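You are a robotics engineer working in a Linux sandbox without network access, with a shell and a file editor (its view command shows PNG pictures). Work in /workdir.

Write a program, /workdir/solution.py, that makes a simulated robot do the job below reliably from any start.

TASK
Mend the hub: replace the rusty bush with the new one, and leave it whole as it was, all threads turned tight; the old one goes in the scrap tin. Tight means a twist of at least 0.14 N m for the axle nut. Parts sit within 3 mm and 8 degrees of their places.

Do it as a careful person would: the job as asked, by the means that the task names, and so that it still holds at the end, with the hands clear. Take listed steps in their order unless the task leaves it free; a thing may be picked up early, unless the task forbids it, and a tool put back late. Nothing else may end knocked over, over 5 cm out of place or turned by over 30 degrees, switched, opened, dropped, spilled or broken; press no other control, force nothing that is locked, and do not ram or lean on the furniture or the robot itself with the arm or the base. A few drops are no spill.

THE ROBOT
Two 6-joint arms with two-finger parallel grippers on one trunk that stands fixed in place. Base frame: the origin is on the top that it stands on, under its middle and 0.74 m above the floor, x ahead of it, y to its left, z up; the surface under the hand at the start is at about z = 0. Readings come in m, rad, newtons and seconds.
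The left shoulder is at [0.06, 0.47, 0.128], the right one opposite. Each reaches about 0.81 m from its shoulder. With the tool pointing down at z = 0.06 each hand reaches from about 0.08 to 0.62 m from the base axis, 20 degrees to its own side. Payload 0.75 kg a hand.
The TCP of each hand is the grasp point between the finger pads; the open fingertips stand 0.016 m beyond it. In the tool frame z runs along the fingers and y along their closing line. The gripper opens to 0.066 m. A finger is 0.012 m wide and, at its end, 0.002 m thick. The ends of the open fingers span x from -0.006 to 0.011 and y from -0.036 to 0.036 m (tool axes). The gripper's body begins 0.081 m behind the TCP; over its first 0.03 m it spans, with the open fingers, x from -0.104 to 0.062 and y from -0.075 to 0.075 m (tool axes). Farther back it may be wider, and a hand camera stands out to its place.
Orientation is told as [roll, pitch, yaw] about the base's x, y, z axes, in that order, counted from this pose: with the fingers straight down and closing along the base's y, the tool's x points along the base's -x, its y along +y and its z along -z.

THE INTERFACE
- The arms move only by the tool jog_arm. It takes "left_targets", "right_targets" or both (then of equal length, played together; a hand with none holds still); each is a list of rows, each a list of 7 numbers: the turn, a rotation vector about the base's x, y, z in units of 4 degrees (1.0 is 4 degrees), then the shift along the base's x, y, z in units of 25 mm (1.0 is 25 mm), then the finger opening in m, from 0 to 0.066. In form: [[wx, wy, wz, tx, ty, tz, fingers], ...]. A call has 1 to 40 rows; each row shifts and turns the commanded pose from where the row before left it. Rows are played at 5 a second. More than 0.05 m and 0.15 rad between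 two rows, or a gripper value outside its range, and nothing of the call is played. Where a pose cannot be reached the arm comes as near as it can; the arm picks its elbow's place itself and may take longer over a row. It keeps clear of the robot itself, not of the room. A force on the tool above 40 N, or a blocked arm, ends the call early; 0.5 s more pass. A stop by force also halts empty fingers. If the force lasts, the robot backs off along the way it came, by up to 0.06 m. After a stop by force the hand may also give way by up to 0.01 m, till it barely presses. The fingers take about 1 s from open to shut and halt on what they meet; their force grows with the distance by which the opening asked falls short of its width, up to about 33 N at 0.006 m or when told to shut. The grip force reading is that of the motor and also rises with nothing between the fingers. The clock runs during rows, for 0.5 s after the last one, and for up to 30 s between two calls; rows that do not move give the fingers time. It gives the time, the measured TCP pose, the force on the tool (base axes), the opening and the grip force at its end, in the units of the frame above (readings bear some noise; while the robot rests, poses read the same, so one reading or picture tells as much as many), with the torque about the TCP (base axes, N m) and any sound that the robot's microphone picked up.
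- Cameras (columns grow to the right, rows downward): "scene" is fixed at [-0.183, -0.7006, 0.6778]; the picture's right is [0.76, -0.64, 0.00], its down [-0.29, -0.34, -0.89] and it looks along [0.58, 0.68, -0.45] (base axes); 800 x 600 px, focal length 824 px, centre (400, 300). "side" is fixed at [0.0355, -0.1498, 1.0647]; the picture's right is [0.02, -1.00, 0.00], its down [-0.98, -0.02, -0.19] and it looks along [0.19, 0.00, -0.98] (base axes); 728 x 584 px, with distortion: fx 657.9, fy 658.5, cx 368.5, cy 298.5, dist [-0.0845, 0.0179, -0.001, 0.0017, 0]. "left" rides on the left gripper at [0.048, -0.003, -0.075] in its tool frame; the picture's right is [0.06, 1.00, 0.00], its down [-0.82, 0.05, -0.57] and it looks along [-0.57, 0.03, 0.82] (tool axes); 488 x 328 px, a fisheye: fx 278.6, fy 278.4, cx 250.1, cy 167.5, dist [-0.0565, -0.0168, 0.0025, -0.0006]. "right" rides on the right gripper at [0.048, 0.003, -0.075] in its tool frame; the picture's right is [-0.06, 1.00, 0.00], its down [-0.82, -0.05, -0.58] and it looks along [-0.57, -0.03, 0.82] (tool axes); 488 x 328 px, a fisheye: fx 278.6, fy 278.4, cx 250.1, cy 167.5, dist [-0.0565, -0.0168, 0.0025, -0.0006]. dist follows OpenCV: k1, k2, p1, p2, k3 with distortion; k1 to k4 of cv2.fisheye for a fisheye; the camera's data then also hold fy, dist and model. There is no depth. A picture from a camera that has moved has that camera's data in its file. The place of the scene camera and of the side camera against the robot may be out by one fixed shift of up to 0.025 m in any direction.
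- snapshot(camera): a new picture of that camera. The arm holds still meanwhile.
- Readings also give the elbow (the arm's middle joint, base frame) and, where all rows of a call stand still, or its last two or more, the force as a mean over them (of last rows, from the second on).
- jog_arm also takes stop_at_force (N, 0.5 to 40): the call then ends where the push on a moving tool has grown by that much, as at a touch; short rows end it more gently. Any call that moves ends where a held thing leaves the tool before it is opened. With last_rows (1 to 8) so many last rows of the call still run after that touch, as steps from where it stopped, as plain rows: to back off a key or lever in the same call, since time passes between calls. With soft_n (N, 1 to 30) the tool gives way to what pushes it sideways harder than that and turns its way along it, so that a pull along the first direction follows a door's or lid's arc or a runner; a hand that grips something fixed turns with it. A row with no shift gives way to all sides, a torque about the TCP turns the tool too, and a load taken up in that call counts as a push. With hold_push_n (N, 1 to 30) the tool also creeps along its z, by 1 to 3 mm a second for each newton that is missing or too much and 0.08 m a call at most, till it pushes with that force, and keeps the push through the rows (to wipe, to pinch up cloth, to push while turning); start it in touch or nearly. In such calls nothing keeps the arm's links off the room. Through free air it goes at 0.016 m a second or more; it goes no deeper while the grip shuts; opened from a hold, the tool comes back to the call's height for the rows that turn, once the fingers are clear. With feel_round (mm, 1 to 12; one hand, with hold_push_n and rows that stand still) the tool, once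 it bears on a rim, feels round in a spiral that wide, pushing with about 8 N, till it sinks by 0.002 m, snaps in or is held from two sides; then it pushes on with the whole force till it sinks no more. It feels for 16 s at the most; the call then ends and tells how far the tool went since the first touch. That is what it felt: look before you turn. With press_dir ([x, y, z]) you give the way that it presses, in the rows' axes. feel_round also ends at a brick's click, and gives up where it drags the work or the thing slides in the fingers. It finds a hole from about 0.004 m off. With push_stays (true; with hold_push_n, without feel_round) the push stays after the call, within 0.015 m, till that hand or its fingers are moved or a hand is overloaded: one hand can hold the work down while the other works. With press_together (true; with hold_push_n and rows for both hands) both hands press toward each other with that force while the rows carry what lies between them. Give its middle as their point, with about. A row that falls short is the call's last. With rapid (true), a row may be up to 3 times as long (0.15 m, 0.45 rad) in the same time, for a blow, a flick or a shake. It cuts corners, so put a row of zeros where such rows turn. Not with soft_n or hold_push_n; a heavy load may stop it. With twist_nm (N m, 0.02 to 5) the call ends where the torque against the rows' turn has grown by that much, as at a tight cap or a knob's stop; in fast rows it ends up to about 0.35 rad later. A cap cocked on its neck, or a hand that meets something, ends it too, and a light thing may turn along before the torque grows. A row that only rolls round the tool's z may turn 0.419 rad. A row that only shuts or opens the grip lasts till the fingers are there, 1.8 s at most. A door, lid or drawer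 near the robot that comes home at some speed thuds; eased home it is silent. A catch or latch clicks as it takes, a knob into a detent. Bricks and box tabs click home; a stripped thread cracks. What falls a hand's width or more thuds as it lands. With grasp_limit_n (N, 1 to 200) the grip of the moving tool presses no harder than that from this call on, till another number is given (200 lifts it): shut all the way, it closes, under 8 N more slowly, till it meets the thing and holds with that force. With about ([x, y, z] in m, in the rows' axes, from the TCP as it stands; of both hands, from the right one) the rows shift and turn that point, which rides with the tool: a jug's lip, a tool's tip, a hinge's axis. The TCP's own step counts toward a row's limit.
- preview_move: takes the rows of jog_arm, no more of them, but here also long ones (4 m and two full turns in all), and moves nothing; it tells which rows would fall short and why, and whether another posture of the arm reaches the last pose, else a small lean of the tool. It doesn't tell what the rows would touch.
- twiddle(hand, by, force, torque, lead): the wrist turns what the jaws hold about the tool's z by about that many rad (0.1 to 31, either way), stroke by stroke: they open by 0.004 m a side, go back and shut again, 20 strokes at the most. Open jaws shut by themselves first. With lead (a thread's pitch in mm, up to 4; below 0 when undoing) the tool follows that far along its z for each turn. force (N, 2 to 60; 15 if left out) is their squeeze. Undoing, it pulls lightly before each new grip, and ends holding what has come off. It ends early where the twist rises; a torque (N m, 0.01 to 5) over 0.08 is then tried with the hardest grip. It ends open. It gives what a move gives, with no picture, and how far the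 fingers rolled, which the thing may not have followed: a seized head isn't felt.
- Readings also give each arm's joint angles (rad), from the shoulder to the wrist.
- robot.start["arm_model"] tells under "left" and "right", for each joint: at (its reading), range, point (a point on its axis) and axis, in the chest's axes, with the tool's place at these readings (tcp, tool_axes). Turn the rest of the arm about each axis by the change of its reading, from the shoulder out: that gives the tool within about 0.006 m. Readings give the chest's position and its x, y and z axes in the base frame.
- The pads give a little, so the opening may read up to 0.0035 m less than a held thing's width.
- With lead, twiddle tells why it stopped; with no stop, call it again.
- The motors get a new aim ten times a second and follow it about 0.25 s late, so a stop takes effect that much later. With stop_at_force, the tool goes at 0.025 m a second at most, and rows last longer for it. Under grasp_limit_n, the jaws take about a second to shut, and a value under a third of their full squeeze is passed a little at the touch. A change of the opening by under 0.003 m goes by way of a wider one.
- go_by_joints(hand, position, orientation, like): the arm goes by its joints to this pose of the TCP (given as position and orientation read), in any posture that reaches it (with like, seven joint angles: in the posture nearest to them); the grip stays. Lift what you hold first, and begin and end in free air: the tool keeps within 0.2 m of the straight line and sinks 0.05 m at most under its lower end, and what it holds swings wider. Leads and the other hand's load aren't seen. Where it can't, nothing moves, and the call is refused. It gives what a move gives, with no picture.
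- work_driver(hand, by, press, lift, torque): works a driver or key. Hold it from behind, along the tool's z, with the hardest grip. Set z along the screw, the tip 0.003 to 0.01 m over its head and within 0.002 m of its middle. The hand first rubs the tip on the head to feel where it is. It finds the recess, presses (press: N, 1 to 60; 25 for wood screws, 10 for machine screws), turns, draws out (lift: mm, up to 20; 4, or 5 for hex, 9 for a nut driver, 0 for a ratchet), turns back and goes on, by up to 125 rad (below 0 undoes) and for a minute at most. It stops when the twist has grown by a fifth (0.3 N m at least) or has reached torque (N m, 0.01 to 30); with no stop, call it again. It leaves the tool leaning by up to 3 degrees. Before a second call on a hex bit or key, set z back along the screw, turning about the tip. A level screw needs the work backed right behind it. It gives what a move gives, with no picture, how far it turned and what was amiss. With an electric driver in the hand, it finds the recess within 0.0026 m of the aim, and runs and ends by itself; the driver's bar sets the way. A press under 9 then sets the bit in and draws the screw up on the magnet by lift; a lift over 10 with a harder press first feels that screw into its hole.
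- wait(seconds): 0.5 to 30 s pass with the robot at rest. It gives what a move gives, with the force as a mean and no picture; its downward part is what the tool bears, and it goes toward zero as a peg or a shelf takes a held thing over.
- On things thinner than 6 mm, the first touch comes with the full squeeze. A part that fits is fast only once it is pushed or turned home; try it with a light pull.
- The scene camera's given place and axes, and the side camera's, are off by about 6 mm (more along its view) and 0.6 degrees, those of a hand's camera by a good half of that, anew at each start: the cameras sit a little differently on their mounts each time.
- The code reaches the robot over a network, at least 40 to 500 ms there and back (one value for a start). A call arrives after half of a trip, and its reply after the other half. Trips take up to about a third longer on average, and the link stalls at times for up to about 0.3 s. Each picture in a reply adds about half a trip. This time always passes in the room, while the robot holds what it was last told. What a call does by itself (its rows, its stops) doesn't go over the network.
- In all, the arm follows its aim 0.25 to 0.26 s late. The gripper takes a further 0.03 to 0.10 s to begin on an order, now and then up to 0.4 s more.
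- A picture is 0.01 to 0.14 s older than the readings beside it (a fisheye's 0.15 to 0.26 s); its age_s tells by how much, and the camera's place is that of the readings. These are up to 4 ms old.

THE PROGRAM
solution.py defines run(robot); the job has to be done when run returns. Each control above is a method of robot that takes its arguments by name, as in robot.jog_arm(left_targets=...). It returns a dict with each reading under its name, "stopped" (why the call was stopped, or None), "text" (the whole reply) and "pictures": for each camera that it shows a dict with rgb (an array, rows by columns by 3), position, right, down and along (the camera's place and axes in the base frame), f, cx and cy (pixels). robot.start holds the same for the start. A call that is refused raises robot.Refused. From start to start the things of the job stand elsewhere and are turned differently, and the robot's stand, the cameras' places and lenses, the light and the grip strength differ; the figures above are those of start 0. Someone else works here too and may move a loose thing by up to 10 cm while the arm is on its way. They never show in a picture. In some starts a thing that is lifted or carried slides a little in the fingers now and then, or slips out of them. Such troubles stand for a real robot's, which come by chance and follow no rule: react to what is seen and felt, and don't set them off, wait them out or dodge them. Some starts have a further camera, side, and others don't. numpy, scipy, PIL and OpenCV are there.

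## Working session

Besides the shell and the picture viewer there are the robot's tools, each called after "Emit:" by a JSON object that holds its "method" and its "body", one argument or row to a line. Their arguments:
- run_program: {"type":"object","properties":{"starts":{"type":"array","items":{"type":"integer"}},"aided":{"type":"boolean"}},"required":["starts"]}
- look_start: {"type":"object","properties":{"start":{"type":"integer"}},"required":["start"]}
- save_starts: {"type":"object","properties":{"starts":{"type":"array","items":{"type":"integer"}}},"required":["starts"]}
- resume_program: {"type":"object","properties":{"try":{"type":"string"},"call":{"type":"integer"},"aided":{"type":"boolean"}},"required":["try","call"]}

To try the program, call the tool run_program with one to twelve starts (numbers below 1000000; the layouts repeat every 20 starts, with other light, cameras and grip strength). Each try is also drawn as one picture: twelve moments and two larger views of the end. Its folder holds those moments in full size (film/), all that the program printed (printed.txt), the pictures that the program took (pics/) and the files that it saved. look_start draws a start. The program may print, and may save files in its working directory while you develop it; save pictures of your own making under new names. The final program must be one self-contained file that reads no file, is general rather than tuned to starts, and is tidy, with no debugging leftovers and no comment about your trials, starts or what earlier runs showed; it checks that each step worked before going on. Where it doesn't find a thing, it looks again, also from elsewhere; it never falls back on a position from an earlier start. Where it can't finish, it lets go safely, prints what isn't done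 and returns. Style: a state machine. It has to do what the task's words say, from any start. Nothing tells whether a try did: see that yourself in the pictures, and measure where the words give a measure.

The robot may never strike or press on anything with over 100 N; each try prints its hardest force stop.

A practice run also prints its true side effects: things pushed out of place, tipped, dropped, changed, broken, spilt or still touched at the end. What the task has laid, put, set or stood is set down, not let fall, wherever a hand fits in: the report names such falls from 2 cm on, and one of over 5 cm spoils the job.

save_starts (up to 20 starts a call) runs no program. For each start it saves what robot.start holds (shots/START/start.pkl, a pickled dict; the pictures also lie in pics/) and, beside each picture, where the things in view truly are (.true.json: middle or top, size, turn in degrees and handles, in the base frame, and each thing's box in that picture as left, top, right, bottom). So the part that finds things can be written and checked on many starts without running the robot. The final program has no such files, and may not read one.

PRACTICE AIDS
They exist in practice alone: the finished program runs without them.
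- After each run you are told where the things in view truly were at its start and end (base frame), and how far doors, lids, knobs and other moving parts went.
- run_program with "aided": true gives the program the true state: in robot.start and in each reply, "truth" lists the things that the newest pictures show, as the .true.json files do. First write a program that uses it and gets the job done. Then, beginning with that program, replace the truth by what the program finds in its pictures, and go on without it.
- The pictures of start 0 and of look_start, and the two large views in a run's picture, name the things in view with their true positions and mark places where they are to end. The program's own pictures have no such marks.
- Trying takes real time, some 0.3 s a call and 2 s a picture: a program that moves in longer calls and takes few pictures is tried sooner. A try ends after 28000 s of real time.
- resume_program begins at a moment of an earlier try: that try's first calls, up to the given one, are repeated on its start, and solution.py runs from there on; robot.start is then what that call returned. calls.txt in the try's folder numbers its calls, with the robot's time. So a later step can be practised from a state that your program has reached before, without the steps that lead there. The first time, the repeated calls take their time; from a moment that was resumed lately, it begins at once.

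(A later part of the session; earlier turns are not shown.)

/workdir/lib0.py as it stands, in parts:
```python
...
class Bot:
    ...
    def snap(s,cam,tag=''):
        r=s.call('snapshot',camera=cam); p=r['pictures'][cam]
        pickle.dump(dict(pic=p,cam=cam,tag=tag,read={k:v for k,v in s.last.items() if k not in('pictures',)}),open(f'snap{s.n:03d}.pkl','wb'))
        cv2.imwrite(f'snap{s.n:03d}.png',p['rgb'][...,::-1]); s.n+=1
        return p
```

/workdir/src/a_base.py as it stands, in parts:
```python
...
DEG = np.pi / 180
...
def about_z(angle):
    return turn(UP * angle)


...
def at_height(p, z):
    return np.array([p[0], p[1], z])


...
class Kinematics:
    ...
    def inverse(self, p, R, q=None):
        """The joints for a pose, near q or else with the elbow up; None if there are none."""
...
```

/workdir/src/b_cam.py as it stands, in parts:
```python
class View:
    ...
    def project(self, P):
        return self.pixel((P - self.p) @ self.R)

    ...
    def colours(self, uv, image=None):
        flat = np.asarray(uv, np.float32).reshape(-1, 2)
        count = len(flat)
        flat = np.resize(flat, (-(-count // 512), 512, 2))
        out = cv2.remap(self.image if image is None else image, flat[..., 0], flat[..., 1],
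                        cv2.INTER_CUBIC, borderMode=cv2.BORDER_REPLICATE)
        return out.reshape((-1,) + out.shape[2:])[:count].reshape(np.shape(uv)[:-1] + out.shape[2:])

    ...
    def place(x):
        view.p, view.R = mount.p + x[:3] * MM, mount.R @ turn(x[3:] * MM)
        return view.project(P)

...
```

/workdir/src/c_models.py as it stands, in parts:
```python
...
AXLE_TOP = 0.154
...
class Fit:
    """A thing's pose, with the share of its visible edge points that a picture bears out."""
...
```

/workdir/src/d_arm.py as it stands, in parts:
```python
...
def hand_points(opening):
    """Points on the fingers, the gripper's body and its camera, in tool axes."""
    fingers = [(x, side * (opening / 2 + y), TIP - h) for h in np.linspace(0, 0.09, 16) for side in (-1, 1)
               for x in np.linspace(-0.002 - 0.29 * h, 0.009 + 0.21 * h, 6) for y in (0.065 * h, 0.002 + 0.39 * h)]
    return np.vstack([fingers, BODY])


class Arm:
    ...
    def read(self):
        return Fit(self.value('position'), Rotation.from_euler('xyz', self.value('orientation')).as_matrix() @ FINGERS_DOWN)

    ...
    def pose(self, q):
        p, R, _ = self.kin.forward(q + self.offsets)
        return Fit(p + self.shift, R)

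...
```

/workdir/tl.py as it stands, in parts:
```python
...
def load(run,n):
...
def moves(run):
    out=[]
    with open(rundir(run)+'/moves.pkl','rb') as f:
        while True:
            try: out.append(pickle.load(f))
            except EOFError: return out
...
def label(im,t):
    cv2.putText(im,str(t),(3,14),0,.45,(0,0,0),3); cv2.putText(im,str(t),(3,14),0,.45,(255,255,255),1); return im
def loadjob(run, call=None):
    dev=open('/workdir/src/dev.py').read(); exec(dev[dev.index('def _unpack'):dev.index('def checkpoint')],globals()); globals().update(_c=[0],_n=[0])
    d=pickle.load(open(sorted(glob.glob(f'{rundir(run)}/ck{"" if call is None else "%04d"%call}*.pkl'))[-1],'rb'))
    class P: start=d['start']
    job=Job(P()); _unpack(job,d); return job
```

View /workdir/v/a.png

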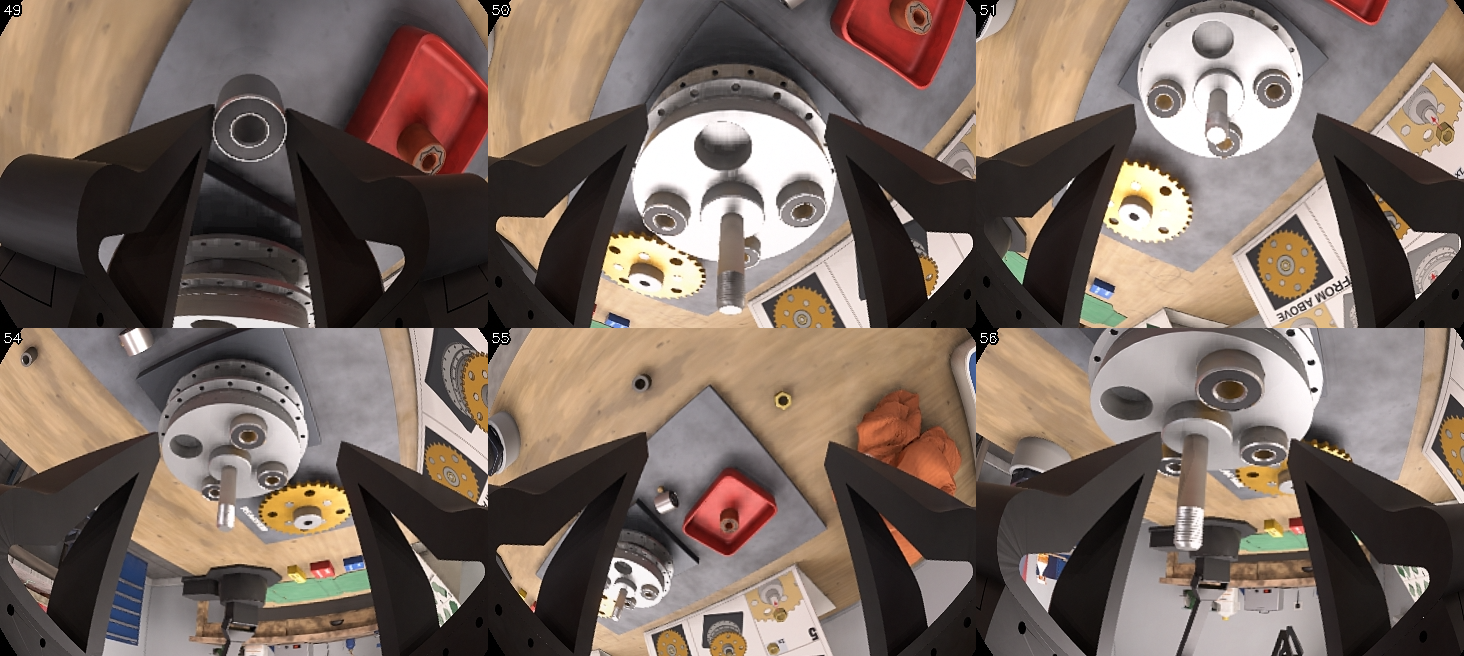

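View /workdir/v/b.png

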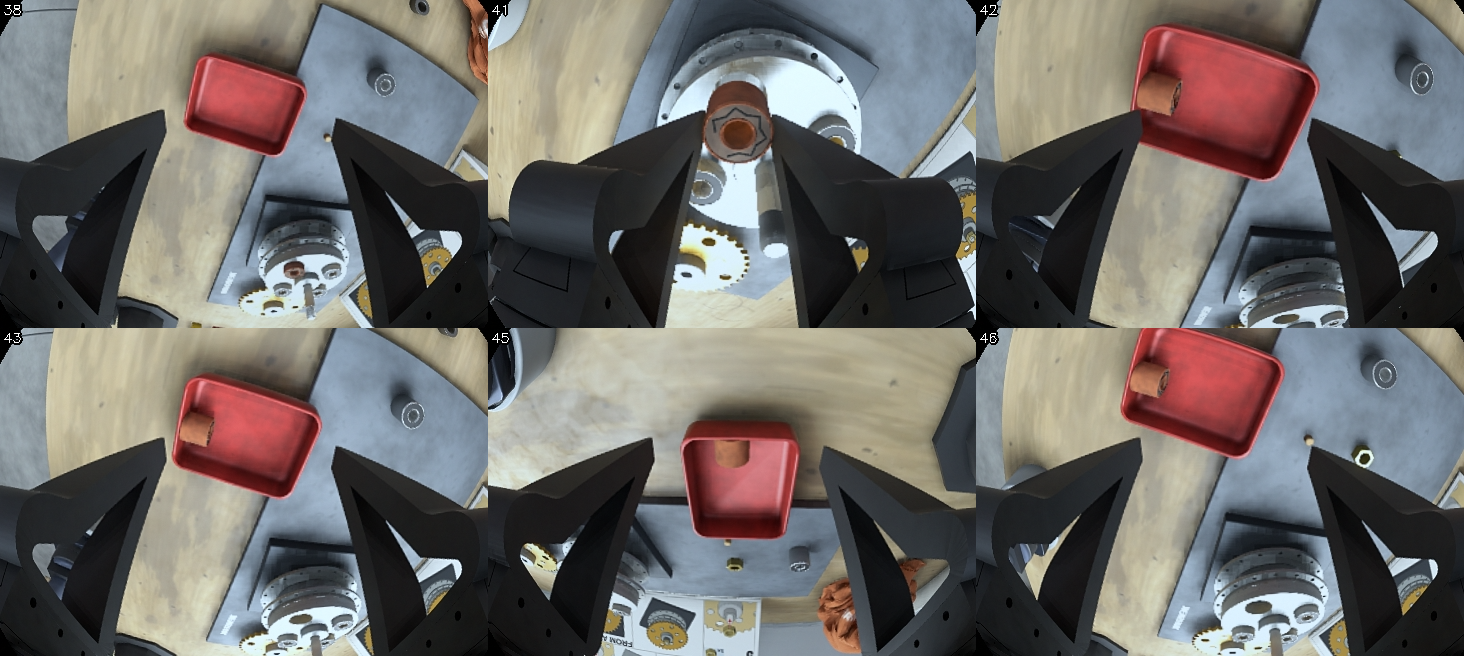

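```bash
cd /workdir && awk '/fit_new_bush at call 205/,/fit_new_bush at call 351/' runs/037_start108/trace.txt | cut -c1-150 | grep -v "^[0-9]* snap" | awk 'NR<=78 || NR>150' | head -130
```

```text
   # ===== fit_new_bush at call 205
206 410 l [177.2 114.4 119.2] [ -0.    0.1 -71.8] F [ 1 -5  0] Tz -0.02 gap 65.4    
   # recognise new bush 1.0 [ 0.1 -0.9  0.9] [-0.   0.1  0. ]
208 413 r [ 279.5 -399.8  250.6] [ 0.  -0.1  0.2] F [0 1 0] Tz -0.06 gap 46.3    
209 419 l [280.2 400.5 249.1] [ 0.2  0.4 -0. ] F [2 1 1] Tz -0.02 gap 65.4    
210 428 r [182.  100.1  79.6] [  0.  -10.4  79.7] F [0 2 4] Tz -0.04 gap 46.3    
211 430 r [181.9 101.3  52.8] [  0.1 -10.3  79.8] F [ 2 10  2] Tz 0.0 gap 46.3    
   # recognise new bush 1.0 [-4.1 -3.6 -3.1] [-0.2  0.1 -0. ]
213 431 r [178.4  96.4  43.9] [ 0.1 -9.7 79.7] F [ 2 10 -1] Tz 0.02 gap 46.3    
   # recognise new bush 0.96 [ 0.1  0.1 -0.3] [ 0.   0.1 -0. ]
215 434 r [178.2  96.9  34.9] [  0.  -10.1  80.1] F [-1 -5 -2] Tz 0.01 gap 46.3    
216 435 r [178.6  98.2  35. ] [  0.  -10.5  80.1] F [ 2 12  1] Tz 0.0 gap 46.3    
217 437 r [178.3  95.9  31.7] [  0.  -10.   80.1] F [-1 -5 -1] Tz 0.01 gap 46.3    
218 438 r [178.4  96.2  31.9] [  0.  -10.1  80.1] F [1 8 0] Tz 0.01 gap 24.5    
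219 440 r [177.6  93.8  36.1] [ 0.  -9.4 80.1] F [ 1  7 -2] Tz 0.01 gap 24.5    
   # lift 5.8 [0.9, 7.4, -2.2]
220 443 r [178.2  96.3  57.7] [ 0.1 -9.6 80.1] F [ 3 14 -1] Tz 0.0 gap 24.5    
   # lift 4.2 [2.6, 14.1, -0.6]
   # in hand new bush 0.8 [0.1 0.1 0.1] [ 0.  0. -0.]
222 449 r [354.4 -63.  142.2] [ -0.  -10.1  76.6] F [-2 -2 -2] Tz 0.0 gap 24.5    
   # in hand new bush 0.8 [ 0. -0. -0.] [-0.  0. -0.]
   # hub 0.9 [-0.7 -0.3  1.3] [ 0.   0.  -0.1]
224 452 r [353.2 -61.6 139.8] [ -0.1 -10.1  76.6] F [-1 -1 -3] Tz 0.03 gap 24.5    
   # in hand new bush 0.81 [-0.1 -0.  -0. ] [ 0.  0. -0.]
   # hub 0.92 [-0.7  0.4 -0. ] [0.1 0.1 0.1]
226 454 r [352.7 -62.  140.1] [ 0.1 -9.8 76.8] F [-5 -7 -5] Tz 0.0 gap 24.5    
227 455 r [352.9 -61.4 138. ] [ -0.  -10.1  76.8] F [-2 -3 -2] Tz 0.02 gap 24.5    
228 457 r [352.9 -61.1 132.9] [  0.  -10.1  76.7] F [1 1 0] Tz -0.01 gap 24.5    
229 458 r [351.5 -62.9 128.1] [ 0.2 -9.7 76.7] F [-6 -8 -4] Tz 0.02 gap 24.5    
230 460 r [353.3 -61.6 126.4] [-0.1 -9.9 76.7] F [ 2  1 -1] Tz 0.03 gap 24.5    
231 462 r [352.8 -61.7 121.3] [ -0.  -10.1  76.6] F [-2 -3 -3] Tz 0.03 gap 24.5    
232 463 r [353.  -61.5 120.7] [ -0.  -10.1  76.6] F [2 2 0] Tz 0.04 gap 24.5    
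233 465 r [353.3 -60.4 116.9] [  0.1 -10.2  76.5] F [4 4 2] Tz 0.02 gap 24.5    
234 467 r [353.6 -60.6 114.9] [ -0.2 -10.3  77.1] F [1 2 1] Tz 0.13 gap 24.5    
235 468 r [353.6 -60.3 114.8] [ -0.3 -10.4  77.3] F [3 4 6] Tz 0.17 gap 24.5    
236 470 r [353.2 -60.2 116.2] [ -0.3 -10.3  77.4] F [0 0 0] Tz 0.03 gap 24.5    
   # lowered [0.3 1.1 6.6] [ 0.1 -0.3  0.7]
237 472 r [352.6 -60.7 137.6] [ 0.1 -9.7 76.7] F [ 3  4 -1] Tz 0.03 gap 24.5    
   # in hand new bush 0.78 [-0.   0.1  0. ] [ 0. -0. -0.]
   # hub 0.91 [-0.1  0.3 -0.1] [-0.  0.  0.]
239 475 r [351.4 -62.9 139.6] [ 0.4 -9.1 76.7] F [-5 -6 -4] Tz -0.01 gap 24.5    
   # in hand new bush 0.81 [-0.  0. -0.] [-0. -0. -0.]
   # hub 0.94 [ 0.2 -0.2 -0.1] [-0.  -0.1 -0. ]
241 477 r [351.8 -62.5 134.5] [ 0.1 -9.8 76.6] F [-3 -2 -4] Tz 0.0 gap 24.5    
242 478 r [352.  -62.2 132.2] [ -0.  -10.1  76.6] F [ 0  1 -2] Tz 0.0 gap 24.5    
243 480 r [351.4 -63.3 128.4] [ 0.  -9.9 76.6] F [-1 -3 -4] Tz 0.01 gap 24.5    
244 482 r [351.5 -63.  125.9] [ -0.  -10.1  76.5] F [ 2  4 -1] Tz 0.01 gap 24.5    
245 483 r [351.4 -62.5 122.7] [  0.1 -10.1  76.9] F [ 0 -3 -2] Tz 0.02 gap 24.5    
246 485 r [352.4 -61.5 121. ] [ -0.1 -10.2  76.5] F [-2 -2 -2] Tz 0.0 gap 24.5    
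247 487 r [352.7 -61.3 117.1] [ -0.1 -10.7  76.9] F [4 6 1] Tz 0.06 gap 24.3    
248 488 r [353.  -61.1 116.3] [ -0.5 -10.7  77.3] F [1 2 0] Tz 0.11 gap 24.3    
249 490 r [353.3 -60.7 116. ] [ -0.6 -10.8  77.3] F [-1 -2  0] Tz 0.12 gap 24.3    
250 492 r [353.3 -60.7 118.1] [ -0.4 -10.7  77.3] F [2 1 0] Tz 0.03 gap 24.4    
   # lowered [1.5 2.3 8.5] [ 0.5 -0.6  0.5]
251 494 r [350.6 -63.1 139.6] [ 0.2 -9.9 76.4] F [ 0  0 -2] Tz -0.01 gap 24.4    
   # in hand new bush 0.8 [ 0.1 -0.  -0. ] [-0.  0. -0.]
   # hub 0.91 [-0.3 -0.1  0.1] [ 0.1  0.1 -0.1]
253 496 r [353.  -59.7 141.2] [ 0.2 -9.9 76.5] F [-2 -2 -2] Tz 0.0 gap 24.0    
254 498 r [353.8 -59.7 141.3] [ -0.  -10.   76.6] F [3 3 0] Tz -0.04 gap 24.4    
   # in hand new bush 0.8 [-0.  0.  0.] [ 0. -0. -0.]
   # hub 0.91 [ 0.  -0.1  0.1] [-0.2  0.1  0.1]
256 500 r [353.7 -59.2 139. ] [  0.2 -10.3  76.4] F [-3 -2 -2] Tz -0.01 gap 24.2    
257 502 r [354.1 -59.4 135.6] [  0.  -10.2  76.8] F [ 0  0 -2] Tz 0.0 gap 24.2    
258 504 r [355.  -59.7 132.5] [ -0.3 -10.3  76.8] F [4 6 2] Tz 0.0 gap 24.2    
259 505 r [354.2 -58.7 130.3] [  0.  -10.3  76.7] F [-4 -5 -3] Tz -0.02 gap 24.2    
260 507 r [354.4 -59.8 125.7] [ -0.1 -10.1  76.7] F [-4 -5 -3] Tz -0.02 gap 24.2    
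261 509 r [354.3 -59.  121.7] [  0.  -10.2  76.7] F [ 0 -1 -2] Tz -0.01 gap 24.2    
262 511 r [354.1 -59.  121.4] [ -0.1 -10.6  76.7] F [-2 -2  1] Tz 0.0 gap 24.7    
263 512 r [354.4 -59.  121.2] [ -0.1 -10.7  76.7] F [1 0 8] Tz 0.0 gap 24.7    
264 514 r [354.5 -58.5 124.5] [ -0.1 -10.7  76.7] F [-2 -3 -1] Tz 0.02 gap 24.3    
   # lowered [ 0.4  1.2 14.9] [ 0.6 -0.2 -0. ]
265 516 r [354.5 -59.7 139.5] [  0.  -10.   76.6] F [ 5  6 -1] Tz 0.04 gap 24.6    
   # in hand new bush 0.77 [0. 0. 0.] [ 0.  0. -0.]
   # hub 0.91 [0.1 0.3 0. ] [ 0.   0.  -0.1]
267 518 r [351.8 -59.2 138.9] [ 0.  -9.9 76.7] F [-1 -1 -2] Tz -0.01 gap 24.5    
268 520 r [350.8 -60.  140.2] [ 0.2 -9.6 76.7] F [ 2  2 -1] Tz 0.01 gap 24.5    
   # in hand new bush 0.77 [-0. -0. -0.] [ 0.  0. -0.]
   # hub 0.94 [-0.1 -0.2 -0.2] [ 0.1 -0.   0.1]
   # in hand new bush 0.83 [-0.1  0.  -0. ] [ 0.  0. -0.]
330 620 r [181.7 100.4  60. ] [  0.  -10.5  80.2] F [-1 -7  0] Tz -0.04 gap 24.6    
331 622 r [181.9  99.6  52.3] [  0.1 -10.   79.8] F [ -3 -12  -2] Tz -0.01 gap 24.6    
332 623 r [182.1 101.3  51.2] [  0.  -10.5  80.1] F [0 4 1] Tz 0.01 gap 24.6    
333 625 r [181.8 100.9  44.7] [  0.1 -10.2  79.8] F [1 7 0] Tz 0.02 gap 24.6    
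334 626 r [182.2 100.9  43. ] [  0.  -10.4  80.2] F [0 3 0] Tz -0.04 gap 24.6    
335 629 r [181.9 101.2  38.2] [  0.1 -10.4  79.9] F [ 0 -3 -1] Tz 0.0 gap 24.6    
336 630 r [181.9 100.4  33.6] [  0.  -10.4  80.2] F [ 0 -3 -1] Tz 0.0 gap 24.6    
337 632 r [182.2 100.7  31. ] [  0.1 -10.5  79.8] F [1 3 2] Tz -0.02 gap 24.5    
338 634 r [182.2 102.2  30.8] [  0.  -10.9  80.1] F [-1 -6  1] Tz -0.03 gap 24.5    
339 636 r [182.8 103.2  30.9] [ -0.  -11.2  80.1] F [ -3 -11   2] Tz 0.0 gap 24.5    
340 638 r [182.6 103.5  31.5] [  0.  -11.2  80.1] F [1 5 0] Tz 0.01 gap 24.4    
   # lowered [ 0.6  3.7 -3.7] [ 1.1 -0.2 -0. ]
341 639 r [182.6 103.3  31.5] [  0.  -11.2  80.1] F [2 1 0] Tz 0.02 gap 42.5    
342 641 r [182.7 103.3  46.4] [  0.1 -10.7  80.1] F [ 1  2 -2] Tz -0.02 gap 42.5    
343 643 r [182.9 104.4  66.8] [  0.  -10.4  80.1] F [ 2 11  0] Tz -0.02 gap 42.5    
   # ===== fit_new_bush at call 343
344 652 r [ 279.6 -398.4  249.2] [0.1 0.1 0. ] F [-2  1 -2] Tz -0.02 gap 42.5    
345 658 l [178.9 119.2 117.6] [ -0.1  -0.3 -71.2] F [ 1 -2 -1] Tz 0.03 gap 65.4    
   # recognise new bush 1.0 [3.3 3.1 3.5] [-0.  0.  0.]
347 660 r [ 279.8 -398.5  249.5] [ 0.1 -0.   0. ] F [2 1 1] Tz -0.01 gap 46.0    
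348 666 l [279.2 400.8 247.8] [-0.   0.  -0.2] F [ 1  0 -3] Tz -0.02 gap 65.4    
349 674 r [187.  107.7  53.2] [  0.  -14.3  79.8] F [-1 -4  0] Tz 0.03 gap 46.0    
   # recognise new bush 0.08 [ 8.1 -6.5  1.7] [ 0. -0. -0.]
   # fit_new_bush: the new bush is no longer where it was
351 676 r [186.6 106.6  71.7] [  0.  -13.7  79.9] F [ 1  4 -2] Tz 0.02 gap 46.0    
   # ===== fit_new_bush at call 351
```

```bash
cd /workdir && awk '/scrap_rusty_bush at call 185/,/fit_new_bush at call/' runs/037_start110/trace.txt | cut -c1-130 | head -50
```

```text
   # ===== scrap_rusty_bush at call 185
186 387 l [172.9 119.4 173.6] [  0.1   0.8 -72.3] F [ 0 -1 -4] Tz -0.01 gap 65.7    
187 snap40 l
188 390 l [156.  123.5 213.7] [  0.   -0.2 -74.9] F [ 2 -7  3] Tz -0.03 gap 65.7    
189 snap41 l
   # tin [0.1661 0.068  0.04  ] 90
190 395 l [361.9  24.5 192.8] [ -0.1  -5.5 -56.2] F [-8 12 -6] Tz 0.0 gap 65.7    
191 snap42 l
   # hub 0.89 [-0.1  0.1 -0.1] [-0.1 -0.2 -0.1]
192 396 l [362.4  23.9 193.8] [ -0.3  -5.3 -56. ] F [-9 13 -6] Tz 0.06 gap 45.8    
193 399 l [351.1  25.2 127.6] [  0.    0.  -57.2] F [-4  8 -2] Tz 0.0 gap 45.8    
194 snap43 l
   # hub 0.87 [-0.3 -0.  -1.3] [-0.1  0.2  0. ]
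195 402 l [351.2  23.3 110.3] [ -0.1  -0.2 -57.2] F [ 3 -6  2] Tz -0.02 gap 45.8    
196 403 l [351.2  23.2 110.4] [ -0.1  -0.2 -57.2] F [-5  6 -1] Tz -0.01 gap 24.8    
197 405 l [351.7  22.2 120.4] [ -0.2  -0.2 -57.2] F [ 2 -2  0] Tz 0.0 gap 24.8    
   # lift 0.0 [1.8, -2.3, 0.2]
198 407 l [351.4  22.6 137.5] [ -0.1   0.1 -57.1] F [ 1 -1 -4] Tz 0.01 gap 24.8    
   # lift 4.0 [0.7, -0.8, -3.8]
199 snap44 l
   # in hand rusty bush 0.78 [-0.1  0.4 -0.2] [-0. -0. -0.]
200 413 l [168.8  70.7 191.9] [  0.2   0.3 -75.3] F [-1  4 -2] Tz 0.0 gap 24.8    
201 snap45 l
   # in hand rusty bush 0.9 [-0.1  0.3 -0.2] [ 0. -0. -0.]
202 416 l [182.5 140.6 194.6] [  0.1  -0.1 -70.2] F [ 2 -6  3] Tz 0.0 gap 24.8    
203 snap46 l
   # in hand rusty bush 0.83 [ 0.2 -0.2  0.1] [ 0. -0. -0.]
204 420 l [359.7 142.  193.7] [ -0.1   0.  -47.6] F [-2  1 -2] Tz 0.0 gap 24.8    
205 snap47 l
   # in hand rusty bush 0.83 [ 0. -0.  0.] [0. 0. 0.]
206 425 l [182.4 282.  196.9] [  0.   -0.5 -57.5] F [0 1 2] Tz 0.01 gap 24.8    
207 snap48 l
   # in hand rusty bush 0.83 [ 0.  -0.1  0. ] [-0. -0. -0.]
208 431 l [181.2   2.3 193.3] [ -0.2   0.1 -75.6] F [ 0  1 -1] Tz 0.0 gap 24.8    
209 snap49 l
   # in hand rusty bush 0.73 [-0.1 -0.  -0. ] [-0. -0. -0.]
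210 437 l [361.  283.2 192.8] [ -0.    0.1 -32.5] F [ 2 -2  0] Tz -0.02 gap 24.8    
211 snap50 l
   # in hand rusty bush 0.71 [ 0.   0.1 -0. ] [0. 0. 0.]
212 441 l [256.7 390.4 177.5] [ -0.3  24.6 -23. ] F [ 7 -2  1] Tz 0.0 gap 24.8    
213 snap51 l
   # in hand rusty bush 0.76 [ 0.2 -0.   0. ] [0. 0. 0.]
214 445 l [356.6 421.  193.6] [-0.2  0.3 -9.5] F [-4  1 -4] Tz 0.01 gap 24.8    
215 snap52 l
   # in hand rusty bush 0.83 [-0.5 -0.  -0.2] [0. 0. 0.]
216 452 l [344.5  30.9 191.2] [  0.1 -10.  -57.4] F [ 0  0 -1] Tz 0.0 gap 24.8    
217 snap53 l
   # in hand rusty bush 0.83 [ 0.1 -0.3  0.2] [-0. -0.  0.]
218 456 l [169.1 -74.9 223.6] [ -0.1 -15.  -78.9] F [  2 -10   5] Tz 0.0 gap 24.8    
219 snap54 l
```

```bash
cd /workdir && grep -n "snap" runs/037_start108/trace.txt | awk -F'[: ]' '$2>=210 && $2<=372 {printf "%s:%s ", $2,$3}'; python3 - <<'E'
from tl import *
import re
tr=open('runs/037_start108/trace.txt').read()
sn={int(a):int(b) for a,b in re.findall(r'^(\d+) snap(\d+)',tr,re.M)}
def near(c): return sn[min(sn,key=lambda k:abs(k-c))]
ims=[label(cv2.imread(f'runs/037_start108/snap{near(c):03d}.png'),near(c)) for c in (214,225,238,346,350,370)]
ims+=[label(cv2.imread(f'runs/037_start110/snap{n:03d}.png'),n) for n in (41,45,46)]
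cv2.imwrite('v/a.png',np.vstack([np.hstack(ims[:3]),np.hstack(ims[3:6]),np.hstack(ims[6:])]))
E
awk '/fit_new_bush at call 351/,/fit_sprocket at call/' runs/037_start108/trace.txt | cut -c1-130 | grep -v "^[0-9]* snap" | tail -32
```

```text
212:snap46 214:snap47 221:snap48 223:snap49 225:snap50 238:snap51 240:snap52 252:snap53 255:snap54 266:snap55 269:snap56 281:snap57 284:snap58 296:snap59 299:snap60 301:snap61 311:snap62 314:snap63 316:snap64 329:snap65 346:snap66 350:snap67 354:snap68 356:snap69 358:snap70 361:snap71 366:snap72 368:snap73 371:snap74 362 705 l [179.5 194.7  37.4] [ -0.  -15.7 -69.9] F [ 1 -1 -4] Tz -0.04 gap 45.6    
363 706 l [179.6 194.6  37.7] [ -0.  -15.7 -69.9] F [ 0 -2  0] Tz -0.08 gap 24.9    
364 708 l [180.4 193.8  49.4] [  0. -16. -70.] F [ 1 -5 -1] Tz -0.05 gap 24.9    
   # lift -1.8 [1.4, -5.1, -0.6]
365 710 l [179.5 195.3  70.1] [ -0.2 -16.  -69.9] F [-2  4 -1] Tz 0.05 gap 24.9    
   # lift -2.5 [-1.9, 4.1, -0.8]
   # in hand new bush 0.95 [ 0.1 -0.   0.1] [ 0. -0. -0.]
367 718 l [352.3 -59.1 144.5] [ -0.1 -15.7 -63.2] F [-6 10 -4] Tz 0.0 gap 24.9    
   # in hand new bush 0.98 [-0.1  0.1 -0.1] [ 0.  0. -0.]
   # hub 0.87 [-0.1  0.   0.6] [-0.1  0.1  0.2]
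369 720 l [352.  -60.  140.5] [ -0.1 -15.8 -63.4] F [-2  3 -4] Tz -0.01 gap 24.9    
370 722 l [353.6 -61.9 141.8] [ -0.  -16.5 -63.1] F [ 3 -5  0] Tz 0.01 gap 24.9    
   # in hand new bush 0.98 [-0. -0.  0.] [ 0. -0.  0.]
   # hub 0.86 [ 0.1 -0.4 -0.2] [-0.  -0.1 -0. ]
372 724 l [353.4 -61.3 139.8] [  0.1 -15.9 -63.5] F [ 2 -4  0] Tz 0.01 gap 24.9    
373 726 l [352.6 -60.  132.3] [ -0.1 -15.5 -63. ] F [-3  5 -4] Tz 0.0 gap 24.9    
374 727 l [353.  -60.6 129.2] [ -0.  -15.7 -63.4] F [-5  9 -5] Tz 0.02 gap 24.9    
375 729 l [352.5 -60.4 124.1] [  0.1 -15.6 -63.4] F [ 2 -3 -1] Tz 0.0 gap 24.9    
376 730 l [352.8 -61.5 123.1] [  0.  -15.8 -63.4] F [-2  3 -2] Tz -0.01 gap 24.9    
377 732 l [353.2 -61.8 119.1] [  0.  -15.9 -63.4] F [ 4 -8  2] Tz -0.01 gap 24.9    
378 734 l [352.9 -61.  115.2] [  0.  -15.7 -63.4] F [ 0  1 -1] Tz 0.0 gap 24.9    
379 736 l [353.  -61.4 112.6] [  0.  -15.9 -63.4] F [-6 12 -3] Tz -0.05 gap 24.9    
380 738 l [353.1 -61.9 110.8] [  0.  -16.2 -63.3] F [-3  5  2] Tz 0.0 gap 24.9    
381 740 l [353.2 -62.1 110.7] [ -0.  -16.4 -63.3] F [-8 14  2] Tz 0.0 gap 24.9    
382 741 l [353.4 -62.  115.8] [ -0.  -16.3 -63.3] F [ 3 -5  5] Tz 0.01 gap 24.9    
   # lowered [ 0.6 -0.7  4.8] [-0.5 -0.3 -0. ]
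383 743 l [354.1 -63.8 116.4] [ -0.  -16.9 -63.3] F [ 3 -8  2] Tz 0.0 gap 41.8    
384 745 l [354.3 -64.2 133.8] [ -0.  -16.9 -63.3] F [-3  7 -4] Tz -0.01 gap 41.8    
385 747 l [342.5 -60.9 180.7] [ -0.2 -19.3 -62. ] F [ 1 -1 -2] Tz 0.01 gap 65.7    
   # hub 0.88 [-0.1 -0.1  1.2] [ 0.4  0.2 -0.2]
   # seated new bush 0.97 [ 0.2 -0.4 -0.4] [ 0.2  0.  -0. ]
   # ===== fit_sprocket at call 386
```

View /workdir/v/a.png

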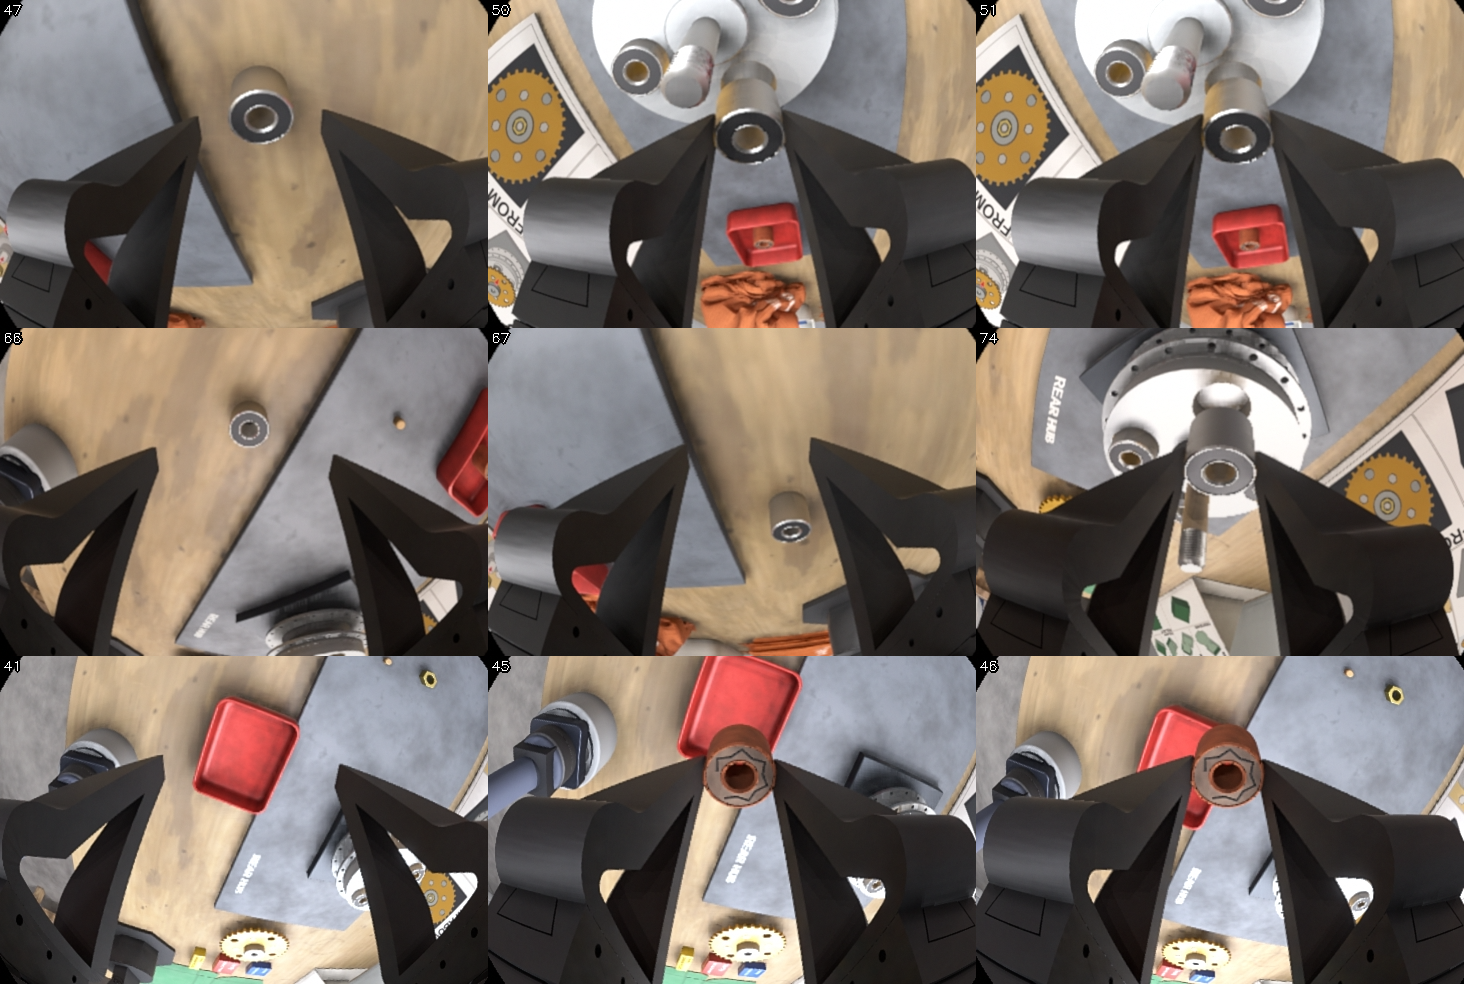

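```bash
cd /workdir && python3 - <<'E'
from tl import *
job=loadjob('037_start108',205)
arm=job.right
for m in moves('037_start108'):
    if m['call'] in (235,249,263,381):
        v=load('037_start108',{235:50,249:52,263:54,381:74}[m['call']])
        arm=getattr(job,m['arm']); arm.shift,arm.offsets=v.meta['shift'],v.meta['offsets']
        tool=arm.pose(m['after'])
        for op in (0.0245,0.046):
            P=tool.place(hand_points(op)); lowp=P[P[:,2]<AXLE_TOP+0.003]
            d=np.linalg.norm(lowp[:,:2]-job.hub.p[:2],axis=1)-0.006
            print(m['call'],op,'least distance to axle',round(d.min()*1000,1), 'axle top in tool axes',np.round(tool.inverse().place(at_height(job.hub.p,AXLE_TOP))*1000,1))
E
awk '/fit_nut at call/,/withdraw at call/' runs/037_start110/trace.txt | cut -c1-130 | grep -v "^[0-9]* snap" | awk 'NR>30' | grep -B12 -A6 "did not shut"
```

```text
235 0.0245 least distance to axle -0.6 axle top in tool axes [ 26.9 -15.3 -44.7]
235 0.046 least distance to axle 6.8 axle top in tool axes [ 26.9 -15.3 -44.7]
249 0.0245 least distance to axle -1.6 axle top in tool axes [ 26.1 -15.  -43.6]
249 0.046 least distance to axle 6.6 axle top in tool axes [ 26.1 -15.  -43.6]
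263 0.0245 least distance to axle 3.0 axle top in tool axes [ 29.2 -14.5 -38.7]
263 0.046 least distance to axle 8.9 axle top in tool axes [ 29.2 -14.5 -38.7]
381 0.0245 least distance to axle 21.8 axle top in tool axes [-45.1  -9.4 -32.1]
381 0.046 least distance to axle 24.8 axle top in tool axes [-45.1  -9.4 -32.1]
454 908 l [375.6   2.3 159.1] [-1.6  2.  86.1] F [ 6 -8  6] Tz -0.02 gap 18.5    
455 912 l [376.    2.5 158.7] [  1.    2.2 146. ] F [ 4 -6  3] Tz 0.01 gap 18.5 {'twist_nm': 0.12}   
456 914 l [376.1   2.6 158.7] [  0.9   2.2 145.5] F [-4  4 -2] Tz 0.06 gap 36.4    
457 917 l [376.2   2.  156. ] [-1.4  2.  88.8] F [  9 -12   4] Tz -0.01 gap 36.4    
   # hub 0.91 [ 0.5 -0.2 -3.4] [0.1 0.2 1.2]
   # nut 0.88 [-0.4  0.  -0.4] 26
459 920 l [375.4   2.1 159.2] [-1.6  2.2 86.2] F [-10  12  -5] Tz 0.06 gap 36.4    
460 921 l [376.1   2.4 154.3] [-1.5  1.8 85.7] F [ 4 -5  1] Tz 0.0 gap 36.4    
461 923 l [375.7   1.8 157.9] [-1.5  2.2 86.1] F [  8 -10   6] Tz 0.0 gap 36.4    
462 924 l [375.    3.5 153.9] [-1.2  1.5 86.1] F [-2  3 -3] Tz -0.03 gap 36.4    
   # grip [-0.9  1.  -3.7] [0.4 0.3 0. ]
463 926 l [375.4   3.2 155.1] [-1.4  1.7 86.1] F [-6  8  0] Tz -0.03 gap 20.9    
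   # run_nut_down: the fingers did not shut on the axle nut
464 927 l [375.8   2.  155.1] [-1.5  2.  86.1] F [  9 -12   5] Tz 0.05 gap 36.8    
465 930 l [375.4   2.9 176.3] [-3.1  4.  86. ] F [-3  4 -5] Tz 0.02 gap 36.8    
   # ===== run_nut_down at call 465
466 937 l [362.8  23.2 187.2] [ -0.4  -4.7 -55.9] F [-4  6 -5] Tz 0.01 gap 66.0    
   # hub 0.87 [-1.9  2.   4. ] [-0.4 -0.5 -1.3]
   # nut 0.73 [-0.2 -0.1  1.6] 25
--
488 976 l [375.    3.  159.5] [ -1.1  -1.8 -27.3] F [-12  18  -3] Tz -0.21 gap 18.1 {'twist_nm': 0.12} stopped in row 9 (left hand
   # ===== tighten_nut at call 488
489 977 l [375.4   2.5 159. ] [ -1.2  -1.9 -25.9] F [ 4 -6  4] Tz -0.02 gap 36.3    
490 978 l [375.5   2.  156.8] [-2.2 -0.6 16.5] F [  9 -12   5] Tz 0.03 gap 36.3    
   # hub 0.95 [-1.   0.3 -2.8] [-0.1 -0.   0. ]
   # nut 0.95 [ 0.  -0.4 -1.1] 30
492 982 l [376.9   2.8 152.1] [ -0.7  -1.7 -27.9] F [-6  8 -5] Tz -0.04 gap 36.3    
493 983 l [375.4   1.8 156.7] [ -1.2  -1.7 -28.6] F [  8 -11   6] Tz -0.02 gap 36.3    
494 985 l [376.2   3.4 157.7] [ -0.8  -1.8 -28.6] F [-6 10 -5] Tz 0.0 gap 36.3    
495 987 l [376.7   2.3 153.2] [ -0.8  -1.8 -28.7] F [ 11 -14   5] Tz 0.0 gap 36.3    
   # grip [ 0.7 -0.1 -3.7] [ 0. -0.  1.]
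496 988 l [376.6   2.3 151.8] [ -0.8  -1.8 -28.6] F [ 12 -18   6] Tz -0.01 gap 20.9    
   # tighten_nut: the fingers did not shut on the axle nut
497 989 l [376.6   2.3 151.7] [ -0.8  -1.8 -28.6] F [ 11 -16   5] Tz -0.03 gap 37.1    
498 991 l [376.3   2.3 169.7] [ -2.   -3.9 -27.8] F [ 14 -19   5] Tz -0.03 gap 37.1    
   # ===== tighten_nut at call 498
499 994 l [364.5  22.5 181.8] [ -0.1  -4.5 -55.3] F [ 4 -6 -1] Tz 0.01 gap 65.8    
   # hub 0.78 [-0.3  1.3  0.9] [-0.3 -0.4 -1.1]
   # nut 0.56 [-0.2 -0.2  0.4] 25
```

```bash
cd /workdir && cp -r src old/src7 && cat > t_tin.py <<'E'
from tl import *
import re
def litter(view, tin, debug=False):
    places = tin.place(np.stack(np.meshgrid(np.arange(-0.048, 0.0481, 0.002), np.arange(-0.036, 0.0361, 0.002), [-0.012]), -1).reshape(-1, 3))
    red, green, blue = view.colours(view.project(places), cv2.GaussianBlur(view.image, (0, 0), 1)).T + 10
    hue = (green - blue) / red
    return np.round([np.median(hue), *[(hue > np.median(hue) + t).sum() * 4 for t in (0.05, 0.08, 0.11)]], 2)
for d in sorted(glob.glob('runs/035*') + glob.glob('runs/037*')):
    run = os.path.basename(d); tr = open(d + '/trace.txt').read()
    out = []
    for m in re.finditer(r'snap(\d+) \w\n   # tin \[(.*?)\] (-?\d+)', tr):
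        v = load(run, int(m[1])); tin = Fit([float(x) for x in m[2].split()], about_z(int(m[3]) * DEG))
        out.append(f'{m[1]}:{litter(v, tin).tolist()}')
    print(run, *out)
E
python3 t_tin.py
```

```text
035_start11 5:[0.03, 0.0, 0.0, 0.0] 37:[0.03, 0.0, 0.0, 0.0] 44:[0.03, 752.0, 624.0, 188.0]
035_start12 5:[0.01, 12.0, 0.0, 0.0] 48:[0.0, 0.0, 0.0, 0.0] 55:[0.0, 772.0, 624.0, 192.0]
035_start15 5:[0.01, 0.0, 0.0, 0.0] 37:[0.01, 0.0, 0.0, 0.0] 44:[0.01, 788.0, 636.0, 260.0]
035_start16 5:[-0.0, 4.0, 0.0, 0.0] 41:[-0.0, 12.0, 0.0, 0.0] 49:[-0.0, 880.0, 744.0, 352.0]
035_start17 9:[0.02, 0.0, 0.0, 0.0] 46:[0.02, 4.0, 0.0, 0.0] 56:[0.02, 644.0, 476.0, 84.0]
035_start18 5:[-0.03, 328.0, 0.0, 0.0] 26:[-0.03, 308.0, 0.0, 0.0] 46:[-0.03, 464.0, 0.0, 0.0] 66:[-0.03, 352.0, 0.0, 0.0] 86:[-0.03, 288.0, 0.0, 0.0] 106:[-0.03, 400.0, 0.0, 0.0] 125:[-0.03, 236.0, 0.0, 0.0]
035_start19 5:[0.02, 0.0, 0.0, 0.0] 46:[0.02, 0.0, 0.0, 0.0] 53:[0.02, 804.0, 476.0, 84.0]
035_start34 5:[-0.0, 0.0, 0.0, 0.0] 38:[-0.0, 0.0, 0.0, 0.0] 46:[-0.0, 792.0, 560.0, 240.0]
035_start4 5:[0.01, 0.0, 0.0, 0.0] 40:[0.0, 0.0, 0.0, 0.0] 48:[0.0, 676.0, 444.0, 136.0]
035_start5 5:[0.02, 0.0, 0.0, 0.0] 8:[0.02, 0.0, 0.0, 0.0] 48:[0.02, 0.0, 0.0, 0.0] 55:[0.02, 768.0, 572.0, 96.0]
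035_start6 5:[0.01, 0.0, 0.0, 0.0] 38:[0.01, 16.0, 4.0, 0.0] 45:[0.01, 792.0, 408.0, 172.0]
035_start9 5:[-0.01, 0.0, 0.0, 0.0] 38:[-0.01, 12.0, 0.0, 0.0] 45:[-0.01, 808.0, 684.0, 344.0]
037_start100 5:[0.01, 0.0, 0.0, 0.0] 38:[0.01, 0.0, 0.0, 0.0] 45:[0.01, 720.0, 388.0, 120.0]
037_start101 5:[-0.02, 56.0, 0.0, 0.0] 37:[-0.02, 156.0, 0.0, 0.0] 44:[-0.02, 916.0, 644.0, 340.0]
037_start102 5:[0.01, 0.0, 0.0, 0.0] 38:[0.01, 0.0, 0.0, 0.0] 45:[0.01, 700.0, 600.0, 256.0]
037_start103 5:[0.0, 0.0, 0.0, 0.0] 39:[0.0, 0.0, 0.0, 0.0] 47:[0.0, 812.0, 492.0, 108.0]
037_start106 5:[-0.01, 0.0, 0.0, 0.0] 38:[-0.01, 0.0, 0.0, 0.0] 74:[-0.01, 772.0, 700.0, 624.0]
037_start107 5:[0.0, 0.0, 0.0, 0.0] 38:[0.0, 0.0, 0.0, 0.0] 46:[0.0, 824.0, 612.0, 280.0]
037_start108 5:[0.02, 0.0, 0.0, 0.0] 37:[0.02, 0.0, 0.0, 0.0] 44:[0.02, 788.0, 656.0, 192.0]
037_start110 5:[0.01, 0.0, 0.0, 0.0] 41:[0.01, 0.0, 0.0, 0.0] 61:[0.01, 736.0, 372.0, 80.0]
037_start113 5:[0.02, 0.0, 0.0, 0.0] 39:[0.02, 0.0, 0.0, 0.0] 46:[0.02, 784.0, 520.0, 48.0]
037_start114 5:[0.02, 0.0, 0.0, 0.0] 38:[0.02, 0.0, 0.0, 0.0] 45:[0.02, 772.0, 604.0, 96.0]
037_start116 5:[-0.0, 0.0, 0.0, 0.0] 48:[-0.0, 0.0, 0.0, 0.0] 55:[-0.0, 796.0, 700.0, 284.0]
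037_start118 5:[0.03, 0.0, 0.0, 0.0] 38:[0.03, 0.0, 0.0, 0.0] 45:[0.03, 724.0, 544.0, 28.0]
```

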